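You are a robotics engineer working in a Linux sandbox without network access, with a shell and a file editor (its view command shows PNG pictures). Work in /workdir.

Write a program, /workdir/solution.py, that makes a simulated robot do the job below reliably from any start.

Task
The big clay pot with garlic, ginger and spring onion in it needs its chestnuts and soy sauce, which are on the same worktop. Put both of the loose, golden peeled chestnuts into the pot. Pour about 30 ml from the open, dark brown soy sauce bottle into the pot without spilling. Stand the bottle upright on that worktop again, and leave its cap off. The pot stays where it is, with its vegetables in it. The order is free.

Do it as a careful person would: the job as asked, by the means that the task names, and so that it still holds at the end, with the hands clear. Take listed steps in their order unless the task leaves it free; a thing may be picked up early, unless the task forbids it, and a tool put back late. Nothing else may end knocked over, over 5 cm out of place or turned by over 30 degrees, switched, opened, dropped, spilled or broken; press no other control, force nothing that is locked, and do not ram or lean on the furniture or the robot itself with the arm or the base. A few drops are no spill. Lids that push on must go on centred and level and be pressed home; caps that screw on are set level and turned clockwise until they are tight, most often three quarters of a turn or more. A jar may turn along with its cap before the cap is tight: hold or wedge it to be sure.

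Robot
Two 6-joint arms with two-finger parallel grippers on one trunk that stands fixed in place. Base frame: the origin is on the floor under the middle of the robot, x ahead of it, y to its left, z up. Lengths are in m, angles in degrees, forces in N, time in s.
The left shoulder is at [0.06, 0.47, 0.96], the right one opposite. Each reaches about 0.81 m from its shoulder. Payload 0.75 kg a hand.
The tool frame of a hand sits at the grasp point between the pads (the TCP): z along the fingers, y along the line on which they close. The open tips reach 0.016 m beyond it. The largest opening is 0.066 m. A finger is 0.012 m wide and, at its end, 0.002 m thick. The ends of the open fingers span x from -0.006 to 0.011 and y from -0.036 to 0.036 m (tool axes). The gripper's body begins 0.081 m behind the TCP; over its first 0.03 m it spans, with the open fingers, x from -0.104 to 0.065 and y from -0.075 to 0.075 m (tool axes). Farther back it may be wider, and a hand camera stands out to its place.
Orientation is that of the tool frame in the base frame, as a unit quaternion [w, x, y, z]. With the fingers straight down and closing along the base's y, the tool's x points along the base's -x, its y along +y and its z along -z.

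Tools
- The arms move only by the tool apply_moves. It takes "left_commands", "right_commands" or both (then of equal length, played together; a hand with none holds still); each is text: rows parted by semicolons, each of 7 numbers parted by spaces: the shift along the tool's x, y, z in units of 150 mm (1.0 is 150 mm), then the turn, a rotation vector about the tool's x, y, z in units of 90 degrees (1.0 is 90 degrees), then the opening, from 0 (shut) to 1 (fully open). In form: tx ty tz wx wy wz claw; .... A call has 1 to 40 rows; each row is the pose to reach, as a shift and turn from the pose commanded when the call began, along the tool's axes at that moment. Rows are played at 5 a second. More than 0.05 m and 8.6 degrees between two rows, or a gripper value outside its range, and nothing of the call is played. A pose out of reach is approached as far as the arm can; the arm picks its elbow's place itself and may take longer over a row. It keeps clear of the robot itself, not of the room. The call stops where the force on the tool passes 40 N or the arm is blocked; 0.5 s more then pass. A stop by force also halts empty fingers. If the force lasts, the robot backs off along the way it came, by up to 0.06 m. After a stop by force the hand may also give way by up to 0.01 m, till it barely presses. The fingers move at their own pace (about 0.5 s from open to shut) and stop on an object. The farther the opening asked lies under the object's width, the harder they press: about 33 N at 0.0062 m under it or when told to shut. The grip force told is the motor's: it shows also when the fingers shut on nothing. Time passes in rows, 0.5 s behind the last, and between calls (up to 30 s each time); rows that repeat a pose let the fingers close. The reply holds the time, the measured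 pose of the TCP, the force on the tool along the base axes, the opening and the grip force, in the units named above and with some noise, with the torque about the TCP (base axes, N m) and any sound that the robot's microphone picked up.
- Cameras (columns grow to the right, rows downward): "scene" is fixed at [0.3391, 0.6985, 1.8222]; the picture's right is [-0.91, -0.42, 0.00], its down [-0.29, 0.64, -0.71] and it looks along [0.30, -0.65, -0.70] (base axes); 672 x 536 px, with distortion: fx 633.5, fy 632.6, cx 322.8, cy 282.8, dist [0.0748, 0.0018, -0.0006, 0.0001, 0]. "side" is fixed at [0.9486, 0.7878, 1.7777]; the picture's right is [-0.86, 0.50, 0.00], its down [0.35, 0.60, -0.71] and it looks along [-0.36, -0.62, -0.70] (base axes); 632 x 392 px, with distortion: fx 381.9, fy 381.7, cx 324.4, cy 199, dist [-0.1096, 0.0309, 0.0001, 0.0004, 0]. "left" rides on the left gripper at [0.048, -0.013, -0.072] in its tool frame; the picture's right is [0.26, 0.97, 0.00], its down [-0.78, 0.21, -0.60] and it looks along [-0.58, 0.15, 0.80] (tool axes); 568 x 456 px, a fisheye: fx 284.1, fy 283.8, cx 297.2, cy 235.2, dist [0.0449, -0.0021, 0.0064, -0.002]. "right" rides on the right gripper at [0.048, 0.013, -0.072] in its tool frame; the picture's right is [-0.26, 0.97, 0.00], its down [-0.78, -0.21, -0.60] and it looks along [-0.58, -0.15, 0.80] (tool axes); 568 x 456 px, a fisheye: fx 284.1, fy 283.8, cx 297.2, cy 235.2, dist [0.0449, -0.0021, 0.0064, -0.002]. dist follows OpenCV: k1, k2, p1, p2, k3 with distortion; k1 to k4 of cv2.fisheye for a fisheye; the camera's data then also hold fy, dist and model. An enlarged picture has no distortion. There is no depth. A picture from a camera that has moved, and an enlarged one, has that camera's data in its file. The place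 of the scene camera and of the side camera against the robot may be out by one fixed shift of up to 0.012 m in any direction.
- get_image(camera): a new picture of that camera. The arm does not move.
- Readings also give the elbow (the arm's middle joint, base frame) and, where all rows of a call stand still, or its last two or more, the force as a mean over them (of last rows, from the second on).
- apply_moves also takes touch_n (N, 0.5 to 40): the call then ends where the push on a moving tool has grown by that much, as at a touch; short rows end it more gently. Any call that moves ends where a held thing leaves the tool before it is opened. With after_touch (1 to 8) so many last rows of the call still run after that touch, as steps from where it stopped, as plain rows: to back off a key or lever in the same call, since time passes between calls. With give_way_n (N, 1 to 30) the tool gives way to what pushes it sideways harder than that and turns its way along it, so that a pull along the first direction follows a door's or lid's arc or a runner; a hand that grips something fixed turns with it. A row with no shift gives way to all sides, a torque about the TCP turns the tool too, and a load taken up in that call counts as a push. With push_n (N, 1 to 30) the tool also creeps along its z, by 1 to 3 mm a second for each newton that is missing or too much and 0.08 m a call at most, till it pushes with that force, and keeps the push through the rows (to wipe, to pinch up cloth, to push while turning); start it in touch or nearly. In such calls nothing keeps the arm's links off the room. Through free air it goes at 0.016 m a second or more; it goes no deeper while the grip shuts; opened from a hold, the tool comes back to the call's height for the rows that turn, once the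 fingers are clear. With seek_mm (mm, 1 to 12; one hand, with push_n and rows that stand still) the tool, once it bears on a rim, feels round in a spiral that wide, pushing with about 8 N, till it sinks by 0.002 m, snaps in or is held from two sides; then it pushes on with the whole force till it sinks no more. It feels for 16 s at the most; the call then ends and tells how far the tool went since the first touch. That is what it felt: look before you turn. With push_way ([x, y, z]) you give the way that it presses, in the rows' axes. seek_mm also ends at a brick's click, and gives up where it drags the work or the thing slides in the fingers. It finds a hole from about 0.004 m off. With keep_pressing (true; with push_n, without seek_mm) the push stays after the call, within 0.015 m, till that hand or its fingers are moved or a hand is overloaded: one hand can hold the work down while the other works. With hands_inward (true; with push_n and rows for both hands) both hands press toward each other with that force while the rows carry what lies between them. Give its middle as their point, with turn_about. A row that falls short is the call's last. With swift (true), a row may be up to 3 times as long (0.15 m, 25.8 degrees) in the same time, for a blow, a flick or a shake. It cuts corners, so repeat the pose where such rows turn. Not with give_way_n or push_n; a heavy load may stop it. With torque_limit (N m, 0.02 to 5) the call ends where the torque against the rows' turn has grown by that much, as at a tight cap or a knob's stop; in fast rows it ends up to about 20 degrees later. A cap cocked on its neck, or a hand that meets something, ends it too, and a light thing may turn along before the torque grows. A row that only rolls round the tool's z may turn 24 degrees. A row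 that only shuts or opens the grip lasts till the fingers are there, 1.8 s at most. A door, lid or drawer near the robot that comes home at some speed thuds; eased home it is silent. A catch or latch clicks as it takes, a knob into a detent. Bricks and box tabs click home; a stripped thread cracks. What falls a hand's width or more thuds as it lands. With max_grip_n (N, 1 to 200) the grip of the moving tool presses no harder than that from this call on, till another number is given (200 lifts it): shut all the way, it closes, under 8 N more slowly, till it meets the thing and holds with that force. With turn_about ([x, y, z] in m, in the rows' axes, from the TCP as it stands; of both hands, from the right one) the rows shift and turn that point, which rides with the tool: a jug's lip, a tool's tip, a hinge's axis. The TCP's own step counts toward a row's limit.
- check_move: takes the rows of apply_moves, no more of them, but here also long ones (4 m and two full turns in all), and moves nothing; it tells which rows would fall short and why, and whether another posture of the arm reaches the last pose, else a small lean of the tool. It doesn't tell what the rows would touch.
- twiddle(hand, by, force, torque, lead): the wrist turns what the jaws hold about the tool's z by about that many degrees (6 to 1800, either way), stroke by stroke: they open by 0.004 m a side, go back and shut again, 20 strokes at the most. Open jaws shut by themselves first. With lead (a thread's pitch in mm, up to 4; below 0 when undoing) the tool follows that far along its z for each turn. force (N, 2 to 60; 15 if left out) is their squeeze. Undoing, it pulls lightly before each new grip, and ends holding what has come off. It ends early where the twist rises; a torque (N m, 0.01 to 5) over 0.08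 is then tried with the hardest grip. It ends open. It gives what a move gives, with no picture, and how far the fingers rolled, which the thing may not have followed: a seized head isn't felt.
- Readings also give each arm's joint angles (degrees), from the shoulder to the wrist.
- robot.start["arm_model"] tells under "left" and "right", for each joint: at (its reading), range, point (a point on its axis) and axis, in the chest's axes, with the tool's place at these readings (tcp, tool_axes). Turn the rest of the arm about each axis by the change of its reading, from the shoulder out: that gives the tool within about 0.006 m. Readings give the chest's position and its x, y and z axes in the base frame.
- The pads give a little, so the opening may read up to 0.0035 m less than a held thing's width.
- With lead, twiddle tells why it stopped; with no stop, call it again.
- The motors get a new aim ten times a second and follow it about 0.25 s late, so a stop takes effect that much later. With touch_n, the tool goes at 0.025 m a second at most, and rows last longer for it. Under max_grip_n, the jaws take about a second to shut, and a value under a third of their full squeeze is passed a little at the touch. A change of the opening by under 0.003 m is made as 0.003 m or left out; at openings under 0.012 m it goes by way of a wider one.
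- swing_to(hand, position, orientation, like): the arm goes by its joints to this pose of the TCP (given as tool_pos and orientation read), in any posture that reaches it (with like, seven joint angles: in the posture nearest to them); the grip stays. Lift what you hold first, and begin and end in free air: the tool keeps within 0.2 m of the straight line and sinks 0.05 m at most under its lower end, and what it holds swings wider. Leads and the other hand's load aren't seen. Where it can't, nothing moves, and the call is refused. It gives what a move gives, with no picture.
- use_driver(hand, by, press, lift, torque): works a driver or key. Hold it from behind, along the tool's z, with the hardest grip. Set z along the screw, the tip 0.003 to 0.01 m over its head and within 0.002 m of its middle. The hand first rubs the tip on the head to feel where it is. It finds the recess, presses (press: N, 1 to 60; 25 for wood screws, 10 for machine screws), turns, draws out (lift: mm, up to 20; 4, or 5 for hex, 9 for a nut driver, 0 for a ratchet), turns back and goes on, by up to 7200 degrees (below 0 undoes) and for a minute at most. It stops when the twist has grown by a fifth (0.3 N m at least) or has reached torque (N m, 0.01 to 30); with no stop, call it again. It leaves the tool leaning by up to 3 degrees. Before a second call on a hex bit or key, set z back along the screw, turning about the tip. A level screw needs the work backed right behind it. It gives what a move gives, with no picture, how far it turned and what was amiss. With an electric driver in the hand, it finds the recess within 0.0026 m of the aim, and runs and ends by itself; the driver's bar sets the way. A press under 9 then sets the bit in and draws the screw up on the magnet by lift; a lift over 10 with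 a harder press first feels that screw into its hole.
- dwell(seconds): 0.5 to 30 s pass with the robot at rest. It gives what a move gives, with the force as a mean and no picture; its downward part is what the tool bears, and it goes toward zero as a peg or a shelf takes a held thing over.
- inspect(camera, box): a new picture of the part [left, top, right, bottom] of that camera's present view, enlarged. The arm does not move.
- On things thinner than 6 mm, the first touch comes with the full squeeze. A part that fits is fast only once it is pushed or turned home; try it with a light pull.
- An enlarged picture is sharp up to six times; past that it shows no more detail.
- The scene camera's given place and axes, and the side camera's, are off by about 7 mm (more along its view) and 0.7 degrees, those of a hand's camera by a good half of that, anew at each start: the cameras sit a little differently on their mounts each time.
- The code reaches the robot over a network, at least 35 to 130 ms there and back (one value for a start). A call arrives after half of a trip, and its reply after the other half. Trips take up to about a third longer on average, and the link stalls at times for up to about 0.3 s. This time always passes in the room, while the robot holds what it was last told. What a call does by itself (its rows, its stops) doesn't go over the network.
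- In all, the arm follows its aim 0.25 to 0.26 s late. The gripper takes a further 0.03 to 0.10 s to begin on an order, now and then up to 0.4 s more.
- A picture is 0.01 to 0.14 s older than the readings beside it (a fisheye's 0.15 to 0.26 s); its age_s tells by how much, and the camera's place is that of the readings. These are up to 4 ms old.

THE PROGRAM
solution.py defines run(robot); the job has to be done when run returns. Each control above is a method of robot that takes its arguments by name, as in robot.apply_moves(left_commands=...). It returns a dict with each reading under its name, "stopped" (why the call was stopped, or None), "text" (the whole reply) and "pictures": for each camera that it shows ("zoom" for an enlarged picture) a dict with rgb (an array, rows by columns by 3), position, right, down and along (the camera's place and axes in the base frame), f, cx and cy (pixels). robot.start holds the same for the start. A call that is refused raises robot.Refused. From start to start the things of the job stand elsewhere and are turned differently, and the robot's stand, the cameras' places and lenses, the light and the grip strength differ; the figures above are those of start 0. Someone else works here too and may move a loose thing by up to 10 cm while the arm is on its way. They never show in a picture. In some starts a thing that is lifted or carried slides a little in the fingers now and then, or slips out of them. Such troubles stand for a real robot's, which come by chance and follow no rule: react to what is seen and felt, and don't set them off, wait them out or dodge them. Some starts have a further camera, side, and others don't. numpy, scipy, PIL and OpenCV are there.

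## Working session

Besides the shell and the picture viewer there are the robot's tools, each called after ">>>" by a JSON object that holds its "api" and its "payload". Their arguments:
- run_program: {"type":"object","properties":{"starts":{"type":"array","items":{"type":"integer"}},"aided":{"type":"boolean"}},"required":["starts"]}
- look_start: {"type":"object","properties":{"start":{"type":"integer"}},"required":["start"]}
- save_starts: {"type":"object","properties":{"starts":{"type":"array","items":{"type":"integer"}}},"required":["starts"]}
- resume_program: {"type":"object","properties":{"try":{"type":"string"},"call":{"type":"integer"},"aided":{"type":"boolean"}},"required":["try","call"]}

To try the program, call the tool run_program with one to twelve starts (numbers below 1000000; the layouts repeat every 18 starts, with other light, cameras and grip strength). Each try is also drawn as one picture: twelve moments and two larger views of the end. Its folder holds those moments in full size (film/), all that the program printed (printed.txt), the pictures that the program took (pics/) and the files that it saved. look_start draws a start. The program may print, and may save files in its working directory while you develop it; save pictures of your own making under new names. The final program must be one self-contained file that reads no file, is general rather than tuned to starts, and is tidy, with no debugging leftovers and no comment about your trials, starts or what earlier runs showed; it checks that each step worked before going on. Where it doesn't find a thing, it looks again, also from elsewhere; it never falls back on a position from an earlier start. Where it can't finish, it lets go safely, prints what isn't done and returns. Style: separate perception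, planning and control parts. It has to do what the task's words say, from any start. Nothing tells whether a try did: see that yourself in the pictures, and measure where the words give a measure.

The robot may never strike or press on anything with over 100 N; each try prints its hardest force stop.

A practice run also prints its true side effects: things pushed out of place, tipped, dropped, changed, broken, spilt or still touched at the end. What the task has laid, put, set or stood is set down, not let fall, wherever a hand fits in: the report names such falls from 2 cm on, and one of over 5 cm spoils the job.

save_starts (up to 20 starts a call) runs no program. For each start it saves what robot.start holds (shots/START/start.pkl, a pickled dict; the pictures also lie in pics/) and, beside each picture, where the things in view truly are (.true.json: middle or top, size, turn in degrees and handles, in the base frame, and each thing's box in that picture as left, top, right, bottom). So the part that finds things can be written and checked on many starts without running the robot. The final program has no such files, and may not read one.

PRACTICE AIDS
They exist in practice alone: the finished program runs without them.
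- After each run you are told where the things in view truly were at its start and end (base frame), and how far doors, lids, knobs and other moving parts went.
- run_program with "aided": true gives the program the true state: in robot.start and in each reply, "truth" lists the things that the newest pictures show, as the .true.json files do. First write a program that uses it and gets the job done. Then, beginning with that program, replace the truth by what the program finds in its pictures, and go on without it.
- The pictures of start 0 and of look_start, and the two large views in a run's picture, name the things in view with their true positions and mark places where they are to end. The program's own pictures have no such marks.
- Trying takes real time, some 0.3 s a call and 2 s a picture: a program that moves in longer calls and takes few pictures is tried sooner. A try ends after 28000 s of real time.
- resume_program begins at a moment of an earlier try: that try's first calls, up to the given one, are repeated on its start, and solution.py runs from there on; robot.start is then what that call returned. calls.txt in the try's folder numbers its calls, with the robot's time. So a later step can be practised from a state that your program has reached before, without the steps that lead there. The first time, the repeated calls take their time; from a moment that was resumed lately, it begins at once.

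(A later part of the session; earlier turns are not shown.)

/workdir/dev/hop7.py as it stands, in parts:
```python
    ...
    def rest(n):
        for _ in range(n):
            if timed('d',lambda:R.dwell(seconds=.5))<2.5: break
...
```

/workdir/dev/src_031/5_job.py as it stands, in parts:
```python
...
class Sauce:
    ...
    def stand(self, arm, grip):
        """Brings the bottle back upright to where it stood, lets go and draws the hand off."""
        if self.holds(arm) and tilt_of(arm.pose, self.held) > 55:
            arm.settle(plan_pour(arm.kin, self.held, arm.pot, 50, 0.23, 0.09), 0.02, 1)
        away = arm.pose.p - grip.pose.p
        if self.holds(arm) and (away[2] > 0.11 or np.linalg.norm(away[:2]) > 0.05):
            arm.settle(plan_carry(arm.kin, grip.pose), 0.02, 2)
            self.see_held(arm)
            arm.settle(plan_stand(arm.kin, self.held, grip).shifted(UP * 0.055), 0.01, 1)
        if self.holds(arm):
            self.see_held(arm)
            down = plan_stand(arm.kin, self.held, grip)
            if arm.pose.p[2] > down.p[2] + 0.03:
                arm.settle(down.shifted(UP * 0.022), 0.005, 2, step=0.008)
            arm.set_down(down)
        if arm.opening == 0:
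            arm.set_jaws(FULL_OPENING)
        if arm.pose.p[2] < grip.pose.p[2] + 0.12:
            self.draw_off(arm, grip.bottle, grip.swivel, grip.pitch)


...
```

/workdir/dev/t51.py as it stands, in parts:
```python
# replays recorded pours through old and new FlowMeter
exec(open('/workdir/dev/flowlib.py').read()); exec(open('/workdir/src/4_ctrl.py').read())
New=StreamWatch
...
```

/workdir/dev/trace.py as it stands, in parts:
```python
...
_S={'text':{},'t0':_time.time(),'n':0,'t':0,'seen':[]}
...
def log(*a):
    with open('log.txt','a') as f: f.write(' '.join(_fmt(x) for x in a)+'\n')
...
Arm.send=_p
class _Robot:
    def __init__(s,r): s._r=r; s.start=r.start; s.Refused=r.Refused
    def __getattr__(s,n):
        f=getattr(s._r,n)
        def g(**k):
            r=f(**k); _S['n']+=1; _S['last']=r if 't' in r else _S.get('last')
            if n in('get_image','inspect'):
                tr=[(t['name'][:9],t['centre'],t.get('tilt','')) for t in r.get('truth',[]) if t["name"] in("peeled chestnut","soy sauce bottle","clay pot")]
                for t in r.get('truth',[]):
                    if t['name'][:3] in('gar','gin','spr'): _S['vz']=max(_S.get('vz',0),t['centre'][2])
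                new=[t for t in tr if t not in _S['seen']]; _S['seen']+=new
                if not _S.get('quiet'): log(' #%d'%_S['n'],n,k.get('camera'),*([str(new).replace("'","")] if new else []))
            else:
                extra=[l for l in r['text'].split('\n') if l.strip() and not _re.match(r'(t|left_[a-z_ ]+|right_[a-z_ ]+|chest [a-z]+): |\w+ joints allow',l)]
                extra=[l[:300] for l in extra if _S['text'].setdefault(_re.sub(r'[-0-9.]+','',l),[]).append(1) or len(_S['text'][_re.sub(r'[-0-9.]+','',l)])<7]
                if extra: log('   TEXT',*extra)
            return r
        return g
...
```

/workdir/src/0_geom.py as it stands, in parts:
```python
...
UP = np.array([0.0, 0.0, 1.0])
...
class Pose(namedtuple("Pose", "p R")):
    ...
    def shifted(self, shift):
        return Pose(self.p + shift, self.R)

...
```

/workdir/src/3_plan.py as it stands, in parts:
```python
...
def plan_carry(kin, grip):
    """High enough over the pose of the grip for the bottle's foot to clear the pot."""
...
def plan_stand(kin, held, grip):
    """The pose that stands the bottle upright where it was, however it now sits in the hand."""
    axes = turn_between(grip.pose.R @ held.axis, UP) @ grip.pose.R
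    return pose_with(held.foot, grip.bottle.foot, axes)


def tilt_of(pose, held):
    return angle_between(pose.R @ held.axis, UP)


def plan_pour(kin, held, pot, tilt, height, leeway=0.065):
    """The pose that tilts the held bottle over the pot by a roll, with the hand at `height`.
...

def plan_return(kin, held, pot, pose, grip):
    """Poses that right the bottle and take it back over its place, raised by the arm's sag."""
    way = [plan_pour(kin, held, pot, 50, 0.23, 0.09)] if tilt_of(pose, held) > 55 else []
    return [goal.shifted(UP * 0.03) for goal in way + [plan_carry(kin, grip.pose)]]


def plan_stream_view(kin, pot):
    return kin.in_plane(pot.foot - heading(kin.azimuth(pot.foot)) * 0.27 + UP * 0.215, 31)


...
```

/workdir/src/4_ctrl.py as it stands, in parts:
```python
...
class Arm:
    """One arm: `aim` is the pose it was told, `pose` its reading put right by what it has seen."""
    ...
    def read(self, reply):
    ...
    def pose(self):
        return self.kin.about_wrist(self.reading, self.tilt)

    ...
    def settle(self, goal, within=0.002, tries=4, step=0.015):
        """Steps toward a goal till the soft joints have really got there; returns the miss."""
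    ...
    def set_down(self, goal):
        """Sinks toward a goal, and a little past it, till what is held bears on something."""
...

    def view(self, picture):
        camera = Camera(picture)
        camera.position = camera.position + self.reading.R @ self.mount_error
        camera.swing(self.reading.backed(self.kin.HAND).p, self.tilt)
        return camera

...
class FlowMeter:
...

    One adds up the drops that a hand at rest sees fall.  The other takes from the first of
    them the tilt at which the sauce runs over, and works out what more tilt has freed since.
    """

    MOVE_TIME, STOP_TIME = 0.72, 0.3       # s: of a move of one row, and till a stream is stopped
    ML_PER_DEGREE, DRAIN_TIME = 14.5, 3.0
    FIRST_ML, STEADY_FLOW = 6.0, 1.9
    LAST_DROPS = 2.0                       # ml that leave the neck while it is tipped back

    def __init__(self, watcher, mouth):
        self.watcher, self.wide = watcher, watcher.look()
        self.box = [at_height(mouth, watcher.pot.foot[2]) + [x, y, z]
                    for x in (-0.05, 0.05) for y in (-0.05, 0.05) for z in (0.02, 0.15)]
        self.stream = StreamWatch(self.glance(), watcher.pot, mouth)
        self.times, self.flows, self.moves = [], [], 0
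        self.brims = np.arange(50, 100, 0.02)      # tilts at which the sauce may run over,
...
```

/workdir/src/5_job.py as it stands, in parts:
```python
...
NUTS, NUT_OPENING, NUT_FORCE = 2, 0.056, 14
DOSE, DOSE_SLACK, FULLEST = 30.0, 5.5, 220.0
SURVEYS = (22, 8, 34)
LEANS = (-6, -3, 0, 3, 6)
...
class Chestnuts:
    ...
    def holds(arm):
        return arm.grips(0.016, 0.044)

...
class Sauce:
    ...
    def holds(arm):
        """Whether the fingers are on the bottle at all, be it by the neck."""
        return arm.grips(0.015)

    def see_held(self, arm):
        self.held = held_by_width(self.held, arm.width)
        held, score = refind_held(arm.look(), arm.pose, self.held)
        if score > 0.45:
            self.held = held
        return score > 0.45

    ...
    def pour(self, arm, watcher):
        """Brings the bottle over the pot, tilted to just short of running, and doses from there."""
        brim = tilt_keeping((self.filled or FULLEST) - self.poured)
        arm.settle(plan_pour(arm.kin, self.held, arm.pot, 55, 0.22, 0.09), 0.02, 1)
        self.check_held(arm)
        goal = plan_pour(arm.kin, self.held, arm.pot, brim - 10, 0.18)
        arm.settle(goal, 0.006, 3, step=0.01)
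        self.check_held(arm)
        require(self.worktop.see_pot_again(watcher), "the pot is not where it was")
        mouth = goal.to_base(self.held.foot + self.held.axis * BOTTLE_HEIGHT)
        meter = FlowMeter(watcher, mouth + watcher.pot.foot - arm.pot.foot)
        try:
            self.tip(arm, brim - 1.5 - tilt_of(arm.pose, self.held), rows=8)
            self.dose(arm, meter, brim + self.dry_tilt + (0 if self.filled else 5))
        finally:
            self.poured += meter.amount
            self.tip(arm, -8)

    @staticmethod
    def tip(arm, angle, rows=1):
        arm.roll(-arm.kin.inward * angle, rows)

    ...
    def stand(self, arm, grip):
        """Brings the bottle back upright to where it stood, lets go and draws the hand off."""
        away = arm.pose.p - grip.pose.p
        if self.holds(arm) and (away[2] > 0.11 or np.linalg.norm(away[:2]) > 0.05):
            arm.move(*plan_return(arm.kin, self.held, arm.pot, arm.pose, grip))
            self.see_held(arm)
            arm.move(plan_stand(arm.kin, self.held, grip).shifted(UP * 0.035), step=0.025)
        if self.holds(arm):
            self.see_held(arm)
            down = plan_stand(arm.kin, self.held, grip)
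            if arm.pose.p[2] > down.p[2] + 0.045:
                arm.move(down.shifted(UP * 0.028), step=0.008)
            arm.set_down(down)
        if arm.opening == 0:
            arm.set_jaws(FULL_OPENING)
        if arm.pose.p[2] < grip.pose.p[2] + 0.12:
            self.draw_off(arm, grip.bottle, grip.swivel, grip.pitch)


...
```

>>> {"api": "run_program", "payload": {"starts": [4108,4113,4115,4116], "aided": true}}

```text
start 4108: the program ran to its end; ended at 94 s after 163 calls; force stops 0; side effects: soy sauce is still touched; picture: runs/036_start4108/film.png
truly, at the start (base frame, m): peeled chestnut middle [0.575, 0.329, 0.921], turned 51.0 degrees; clay pot middle [0.62, 0.02, 0.965], turned 180.0 degrees; peeled chestnut middle [0.658, 0.301, 0.921], turned -107.0 degrees; soy sauce bottle middle [0.559, -0.244, 1.004], turned -115.0 degrees; sink unit worktop top [0.808, 0.033, 0.91], turned -90.0 degrees; rear left burner knob middle [0.413, -0.521, 0.866], turned to 0.0 degrees (shut 0.0, open 270.0); front left burner knob middle [0.413, -0.404, 0.866], turned to 0.0 degrees (shut 0.0, open 270.0); oven dial middle [0.413, -0.658, 0.866], turned to 0.0 degrees (shut 0.0, open 270.0); medium burner cap middle [0.598, -0.428, 0.918], turned -180.0 degrees; garlic clove middle [0.576, 0.076, 0.926], turned 111.0 degrees; ginger slice middle [0.57, 0.051, 0.924], turned 180.0 degrees; ginger slice middle [0.607, 0.109, 0.935], turned 169.0 degrees; spring onion piece middle [0.557, 0.017, 0.926], turned -113.0 degrees; spring onion piece middle [0.568, 0.028, 0.927], turned -107.0 degrees; spring onion piece middle [0.607, 0.09, 0.931], turned 5.0 degrees; spring onion piece middle [0.585, 0.037, 0.928], turned 61.0 degrees
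truly, at the end (base frame, m): peeled chestnut middle [0.575, 0.329, 0.921], turned 51.0 degrees; clay pot middle [0.621, 0.02, 0.965], turned 179.0 degrees; peeled chestnut middle [0.658, 0.301, 0.921], turned -107.0 degrees; soy sauce bottle middle [0.661, -0.135, 1.108], turned -125.0 degrees; sink unit worktop top [0.808, 0.033, 0.91], turned -90.0 degrees; garlic clove middle [0.666, -0.054, 0.932], turned 146.0 degrees; ginger slice middle [0.691, -0.034, 0.933], turned 163.0 degrees; ginger slice middle [0.687, -0.038, 0.929], turned 177.0 degrees; ginger slice middle [0.627, -0.046, 0.924], turned 175.0 degrees; garlic clove middle [0.66, -0.029, 0.93], turned 25.0 degrees; lid middle [0.75, -0.22, 0.918], turned -180.0 degrees; garlic clove middle [0.703, -0.003, 0.936], turned 36.0 degrees; kettle switch middle [0.823, -0.137, 0.948], turned to 0.0 degrees (shut 0.0, open 14.0); garlic clove middle [0.671, -0.003, 0.93], turned 108.0 degrees; spring onion piece middle [0.652, -0.002, 0.925], turned 58.0 degrees; spring onion piece middle [0.608, 0.001, 0.925], turned 12.0 degrees
truly, parts that move: rear left burner knob turns from 0 (shut) to 270 (open) degrees: 0 at the start, 0 to 0 on the way, 0 at the end; front left burner knob turns from 0 (shut) to 270 (open) degrees: 0 at the start, 0 to 0 on the way, 0 at the end; oven dial turns from 0 (shut) to 270 (open) degrees: 0 at the start, 0 to 0 on the way, 0 at the end; kettle switch turns from 0 (shut) to 14 (open) degrees: 0 at the start, 0 to 0 on the way, 0 at the end
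variant 0
d@81:3 d@81:1
t@82:1 t@82:2 t@83:2 t@83:2 t@83:1 t@84:1 t@84:1 t@85:1 t@85:2 t@86:2 t@86:4
b@79:7 d@79:5 d@79:5 d@79:4 d@79:3 d@79:2
r@75:4 r@72:5 r@68:3 r@64:1 r@60:1 r@57:1 r@53:2 r@49:1 r@45:1 r@42:1 r@38:1 r@33:2 r@30:1 r@26:1
jerk@26:1 d@26:1 jerk@26:2 d@26:4 d@26:3 d@26:2

start 4113: the program ran to its end; ended at 47 s after 37 calls; force stops 0; side effects: soy sauce is still touched; picture: runs/036_start4113/film.png
truly, at the start (base frame, m): peeled chestnut middle [0.563, 0.282, 0.921], turned 140.0 degrees; clay pot middle [0.62, 0.02, 0.965], turned 180.0 degrees; peeled chestnut middle [0.636, 0.303, 0.921], turned -25.0 degrees; soy sauce bottle middle [0.627, -0.248, 1.004], turned 7.0 degrees; sink unit worktop top [0.808, 0.033, 0.91], turned -90.0 degrees; rear left burner knob middle [0.413, -0.521, 0.866], turned to 0.0 degrees (shut 0.0, open 270.0); front left burner knob middle [0.413, -0.404, 0.866], turned to 0.0 degrees (shut 0.0, open 270.0); oven dial middle [0.413, -0.658, 0.866], turned to 0.0 degrees (shut 0.0, open 270.0); medium burner cap middle [0.598, -0.428, 0.918], turned -180.0 degrees; garlic clove middle [0.576, 0.076, 0.926], turned 111.0 degrees; ginger slice middle [0.57, 0.051, 0.924], turned 180.0 degrees; spring onion piece middle [0.557, 0.017, 0.926], turned -113.0 degrees; ginger slice middle [0.607, 0.109, 0.935], turned 169.0 degrees; spring onion piece middle [0.568, 0.028, 0.927], turned -107.0 degrees; spring onion piece middle [0.607, 0.09, 0.931], turned 5.0 degrees; spring onion piece middle [0.585, 0.037, 0.928], turned 61.0 degrees
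truly, at the end (base frame, m): peeled chestnut middle [0.563, 0.282, 0.921], turned 140.0 degrees; clay pot middle [0.62, 0.02, 0.965], turned 180.0 degrees; peeled chestnut middle [0.636, 0.303, 0.921], turned -25.0 degrees; soy sauce bottle middle [0.626, -0.249, 1.007], turned 6.0 degrees; sink unit worktop top [0.808, 0.033, 0.91], turned -90.0 degrees; lid middle [0.75, -0.22, 0.918], turned -180.0 degrees; left burner grate middle [0.703, -0.416, 0.926], turned 180.0 degrees; garlic clove middle [0.666, -0.054, 0.932], turned 146.0 degrees; ginger slice middle [0.629, -0.051, 0.925], turned 178.0 degrees; medium burner cap middle [0.598, -0.428, 0.918], turned -180.0 degrees; kettle switch middle [0.823, -0.137, 0.948], turned to 0.0 degrees (shut 0.0, open 14.0); ginger slice middle [0.691, -0.034, 0.933], turned 164.0 degrees; garlic clove middle [0.66, -0.029, 0.93], turned 26.0 degrees; spring onion piece middle [0.651, -0.002, 0.925], turned 59.0 degrees; garlic clove middle [0.671, -0.002, 0.93], turned 109.0 degrees; garlic clove middle [0.703, -0.002, 0.936], turned 37.0 degrees
truly, parts that move: rear left burner knob turns from 0 (shut) to 270 (open) degrees: 0 at the start, 0 to 0 on the way, 0 at the end; front left burner knob turns from 0 (shut) to 270 (open) degrees: 0 at the start, 0 to 0 on the way, 0 at the end; oven dial turns from 0 (shut) to 270 (open) degrees: 0 at the start, 0 to 0 on the way, 0 at the end; kettle switch turns from 0 (shut) to 14 (open) degrees: 0 at the start, 0 to 0 on the way, 0 at the end
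variant 1
sauce: the bottle slid down in the fingers
Not done: the bottle is not stood back in its place

start 4115: the program ran to its end; ended at 74 s after 123 calls; force stops 0; side effects: soy sauce is still touched; picture: runs/036_start4115/film.png
truly, at the start (base frame, m): peeled chestnut middle [0.537, 0.271, 0.921], turned -154.0 degrees; clay pot middle [0.62, 0.02, 0.965], turned 180.0 degrees; peeled chestnut middle [0.647, 0.272, 0.921], turned -11.0 degrees; soy sauce bottle middle [0.608, -0.247, 1.004], turned -15.0 degrees; sink unit worktop top [0.808, 0.033, 0.91], turned -90.0 degrees; rear left burner knob middle [0.413, -0.521, 0.866], turned to 0.0 degrees (shut 0.0, open 270.0); front left burner knob middle [0.413, -0.404, 0.866], turned to 0.0 degrees (shut 0.0, open 270.0); oven dial middle [0.413, -0.658, 0.866], turned to 0.0 degrees (shut 0.0, open 270.0); medium burner cap middle [0.598, -0.428, 0.918], turned -180.0 degrees; rear right burner knob middle [0.413, -0.795, 0.866], turned to 0.0 degrees (shut 0.0, open 270.0)
truly, at the end (base frame, m): peeled chestnut middle [0.537, 0.271, 0.921], turned -154.0 degrees; clay pot middle [0.62, 0.02, 0.965], turned 180.0 degrees; peeled chestnut middle [0.647, 0.272, 0.921], turned -11.0 degrees; soy sauce bottle middle [0.62, -0.25, 1.164], turned -23.0 degrees; sink unit worktop top [0.808, 0.033, 0.91], turned -90.0 degrees; lid middle [0.75, -0.22, 0.918], turned -180.0 degrees; garlic clove middle [0.576, 0.076, 0.926], turned 111.0 degrees; ginger slice middle [0.607, 0.109, 0.935], turned 169.0 degrees; ginger slice middle [0.57, 0.051, 0.924], turned 180.0 degrees; spring onion piece middle [0.607, 0.09, 0.931], turned 5.0 degrees; spring onion piece middle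 [0.557, 0.017, 0.926], turned -113.0 degrees; spring onion piece middle [0.568, 0.028, 0.927], turned -107.0 degrees; left burner grate middle [0.703, -0.416, 0.926], turned 180.0 degrees; spring onion piece middle [0.585, 0.037, 0.928], turned 61.0 degrees; spring onion piece middle [0.616, 0.079, 0.925], turned -131.0 degrees; garlic clove middle [0.666, -0.054, 0.932], turned 146.0 degrees
truly, parts that move: rear left burner knob turns from 0 (shut) to 270 (open) degrees: 0 at the start, 0 to 0 on the way, 0 at the end; front left burner knob turns from 0 (shut) to 270 (open) degrees: 0 at the start, 0 to 0 on the way, 0 at the end; oven dial turns from 0 (shut) to 270 (open) degrees: 0 at the start, 0 to 0 on the way, 0 at the end; rear right burner knob turns from 0 (shut) to 270 (open) degrees: 0 at the start, 0 to 0 on the way, 0 at the end; kettle switch turns from 0 (shut) to 14 (open) degrees: 0 at the start, 0 to 0 on the way, 0 at the end
variant 2
d@80:3 d@80:2
t@81:2 t@81:2 t@81:3 t@82:2 t@83:2 t@83:2 t@83:1 t@84:2 t@84:4
b@78:8 fast@15:6 d@15:5 d@15:3 d@15:1
jerk@13:2 d@13:2 jerk@15:2 d@15:2

start 4116: the program ran to its end; ended at 44 s after 36 calls; force stops 0; side effects: soy sauce is still touched; picture: runs/036_start4116/film.png
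truly, at the start (base frame, m): peeled chestnut middle [0.571, 0.247, 0.921], turned 80.0 degrees; clay pot middle [0.62, 0.02, 0.965], turned 180.0 degrees; peeled chestnut middle [0.653, 0.323, 0.921], turned 151.0 degrees; soy sauce bottle middle [0.592, -0.208, 1.004], turned -93.0 degrees; sink unit worktop top [0.808, 0.033, 0.91], turned -90.0 degrees; rear left burner knob middle [0.413, -0.521, 0.866], turned to 0.0 degrees (shut 0.0, open 270.0); front left burner knob middle [0.413, -0.404, 0.866], turned to 0.0 degrees (shut 0.0, open 270.0); oven dial middle [0.413, -0.658, 0.866], turned to 0.0 degrees (shut 0.0, open 270.0); medium burner cap middle [0.598, -0.428, 0.918], turned -180.0 degrees; garlic clove middle [0.576, 0.076, 0.926], turned 111.0 degrees; ginger slice middle [0.57, 0.051, 0.924], turned 180.0 degrees; spring onion piece middle [0.557, 0.017, 0.926], turned -113.0 degrees; ginger slice middle [0.607, 0.109, 0.935], turned 169.0 degrees; spring onion piece middle [0.568, 0.028, 0.927], turned -107.0 degrees; spring onion piece middle [0.607, 0.09, 0.931], turned 5.0 degrees; spring onion piece middle [0.585, 0.037, 0.928], turned 61.0 degrees
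truly, at the end (base frame, m): peeled chestnut middle [0.571, 0.247, 0.921], turned 80.0 degrees; clay pot middle [0.62, 0.02, 0.965], turned 180.0 degrees; peeled chestnut middle [0.653, 0.323, 0.921], turned 151.0 degrees; soy sauce bottle middle [0.592, -0.209, 1.005], turned -93.0 degrees; sink unit worktop top [0.808, 0.033, 0.91], turned -90.0 degrees; lid middle [0.75, -0.22, 0.918], turned -180.0 degrees; ginger slice middle [0.629, -0.051, 0.925], turned 178.0 degrees; garlic clove middle [0.666, -0.054, 0.932], turned 146.0 degrees; garlic clove middle [0.66, -0.029, 0.93], turned 26.0 degrees; ginger slice middle [0.687, -0.037, 0.929], turned 177.0 degrees; ginger slice middle [0.691, -0.034, 0.933], turned 164.0 degrees; spring onion piece middle [0.651, -0.002, 0.925], turned 59.0 degrees; spring onion piece middle [0.608, 0.001, 0.925], turned 13.0 degrees; garlic clove middle [0.671, -0.002, 0.93], turned 109.0 degrees; garlic clove middle [0.703, -0.002, 0.936], turned 37.0 degrees; kettle switch middle [0.823, -0.137, 0.948], turned to 0.0 degrees (shut 0.0, open 14.0)
truly, parts that move: rear left burner knob turns from 0 (shut) to 270 (open) degrees: 0 at the start, 0 to 0 on the way, 0 at the end; front left burner knob turns from 0 (shut) to 270 (open) degrees: 0 at the start, 0 to 0 on the way, 0 at the end; oven dial turns from 0 (shut) to 270 (open) degrees: 0 at the start, 0 to 0 on the way, 0 at the end; kettle switch turns from 0 (shut) to 14 (open) degrees: 0 at the start, 0 to 0 on the way, 0 at the end
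variant 3
sauce: the bottle slid down in the fingers
Not done: the bottle is not stood back in its place
```

```bash
cd /workdir && cp -r src dev/src_034 && python3 - <<'EOF'
import re
p='src/5_job.py'; s=open(p).read()
old=s[s.index('        away = arm.pose.p - grip.pose.p\n'):s.index('            arm.set_down(down)')]
new='''        if self.holds(arm) and tilt_of(arm.pose, self.held) > 55:
            arm.settle(plan_pour(arm.kin, self.held, arm.pot, 50, 0.23, 0.09), 0.02, 1)
        away = arm.pose.p - grip.pose.p
        if self.holds(arm) and (away[2] > 0.11 or np.linalg.norm(away[:2]) > 0.05):
            arm.settle(plan_carry(arm.kin, grip.pose), 0.02, 2)
            self.see_held(arm)
            arm.settle(plan_stand(arm.kin, self.held, grip).shifted(UP * 0.055), 0.01, 1)
        if self.holds(arm):
            self.see_held(arm)
            down = plan_stand(arm.kin, self.held, grip)
            if arm.pose.p[2] > down.p[2] + 0.03:
                arm.settle(down.shifted(UP * 0.022), 0.005, 2, step=0.008)
'''
s=s.replace(old,new)
s=s.replace('''            self.tip(arm, -8)
''','''            self.tip(arm, -8, rows=4)
            arm.rest(SETTLING)
''')
s=s.replace('DOSE, DOSE_SLACK, FULLEST = 30.0, 5.5, 220.0\n','DOSE, DOSE_SLACK, FULLEST = 30.0, 6.0, 220.0\nSETTLING = 28.0                            # s for the lip to drip off and the pot to come to rest\n')
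open(p,'w').write(s)
p='src/3_plan.py'; s=open(p).read()
s=s.replace(s[s.index('def plan_return('):s.index('def plan_stream_view')],'')
open(p,'w').write(s)
p='src/4_ctrl.py'; s=open(p).read()
s=s.replace('''    def view(self, picture):''','''    def rest(self, seconds):
        self.read(self.robot.dwell(seconds=seconds))

    def view(self, picture):''')
s=s.replace('LAST_DROPS = 2.0 ','LAST_DROPS = 1.5 ')
open(p,'w').write(s)
p='dev/trace.py'; s=open(p).read()
if '_rest' not in s:
    s=s.replace("class _Robot:","_rest=Arm.rest\ndef _rest2(self,sec):\n    w=_time.time(); _rest(self,sec); log(' #%d t%.1f'%(_S['n'],self.reply['t']),'r n0',self.pose,'err [0 0 0] rest wall %d'%(_time.time()-w))\nArm.rest=_rest2\nclass _Robot:")
    open(p,'w').write(s)
EOF
diff dev/src_031/5_job.py src/5_job.py | tail -30; ./mk.sh dev/trace.py
```

```text
<         missing = NUTS - len(self.spots)
<         return ["%d chestnut(s) still to be laid in the pot" % missing] if missing > 0 else []
---
>         return self.undone(len(self.spots))
> 
>     @staticmethod
>     def undone(in_pot):
>         return ["%d chestnut(s) still to be laid in the pot" % (NUTS - in_pot)] * (in_pot < NUTS)
> 
>     def empty_over_pot(self):
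>         """Whether no hand holds a chestnut, though one is shut over the pot's opening."""
>         return not any(map(self.holds, self.worktop.arms)) and any(
>             arm.opening == 0 and np.linalg.norm((arm.pose.p - arm.pot.foot)[:2]) < RIM_RADIUS
>             for arm in self.worktop.arms if arm.pot)
152,153c166,167
<     @staticmethod
<     def grasp_axes(arm, nut, nuts):
---
>     def grasp_axes(self, arm, nut, nuts):
>         """After every second setback the hand comes at another slant, for another view."""
155c169,170
<         return plan_nut_grasp(arm.kin, nut, NUT_OPENING, others, arm.pot)
---
>         steepest = (70, 55, 45)[self.setbacks // 2 % 3]
>         return plan_nut_grasp(arm.kin, nut, NUT_OPENING, others, arm.pot, steepest)
404c419,420
<             self.tip(arm, -8)
---
>             self.tip(arm, -8, rows=4)
>             arm.rest(SETTLING)
```

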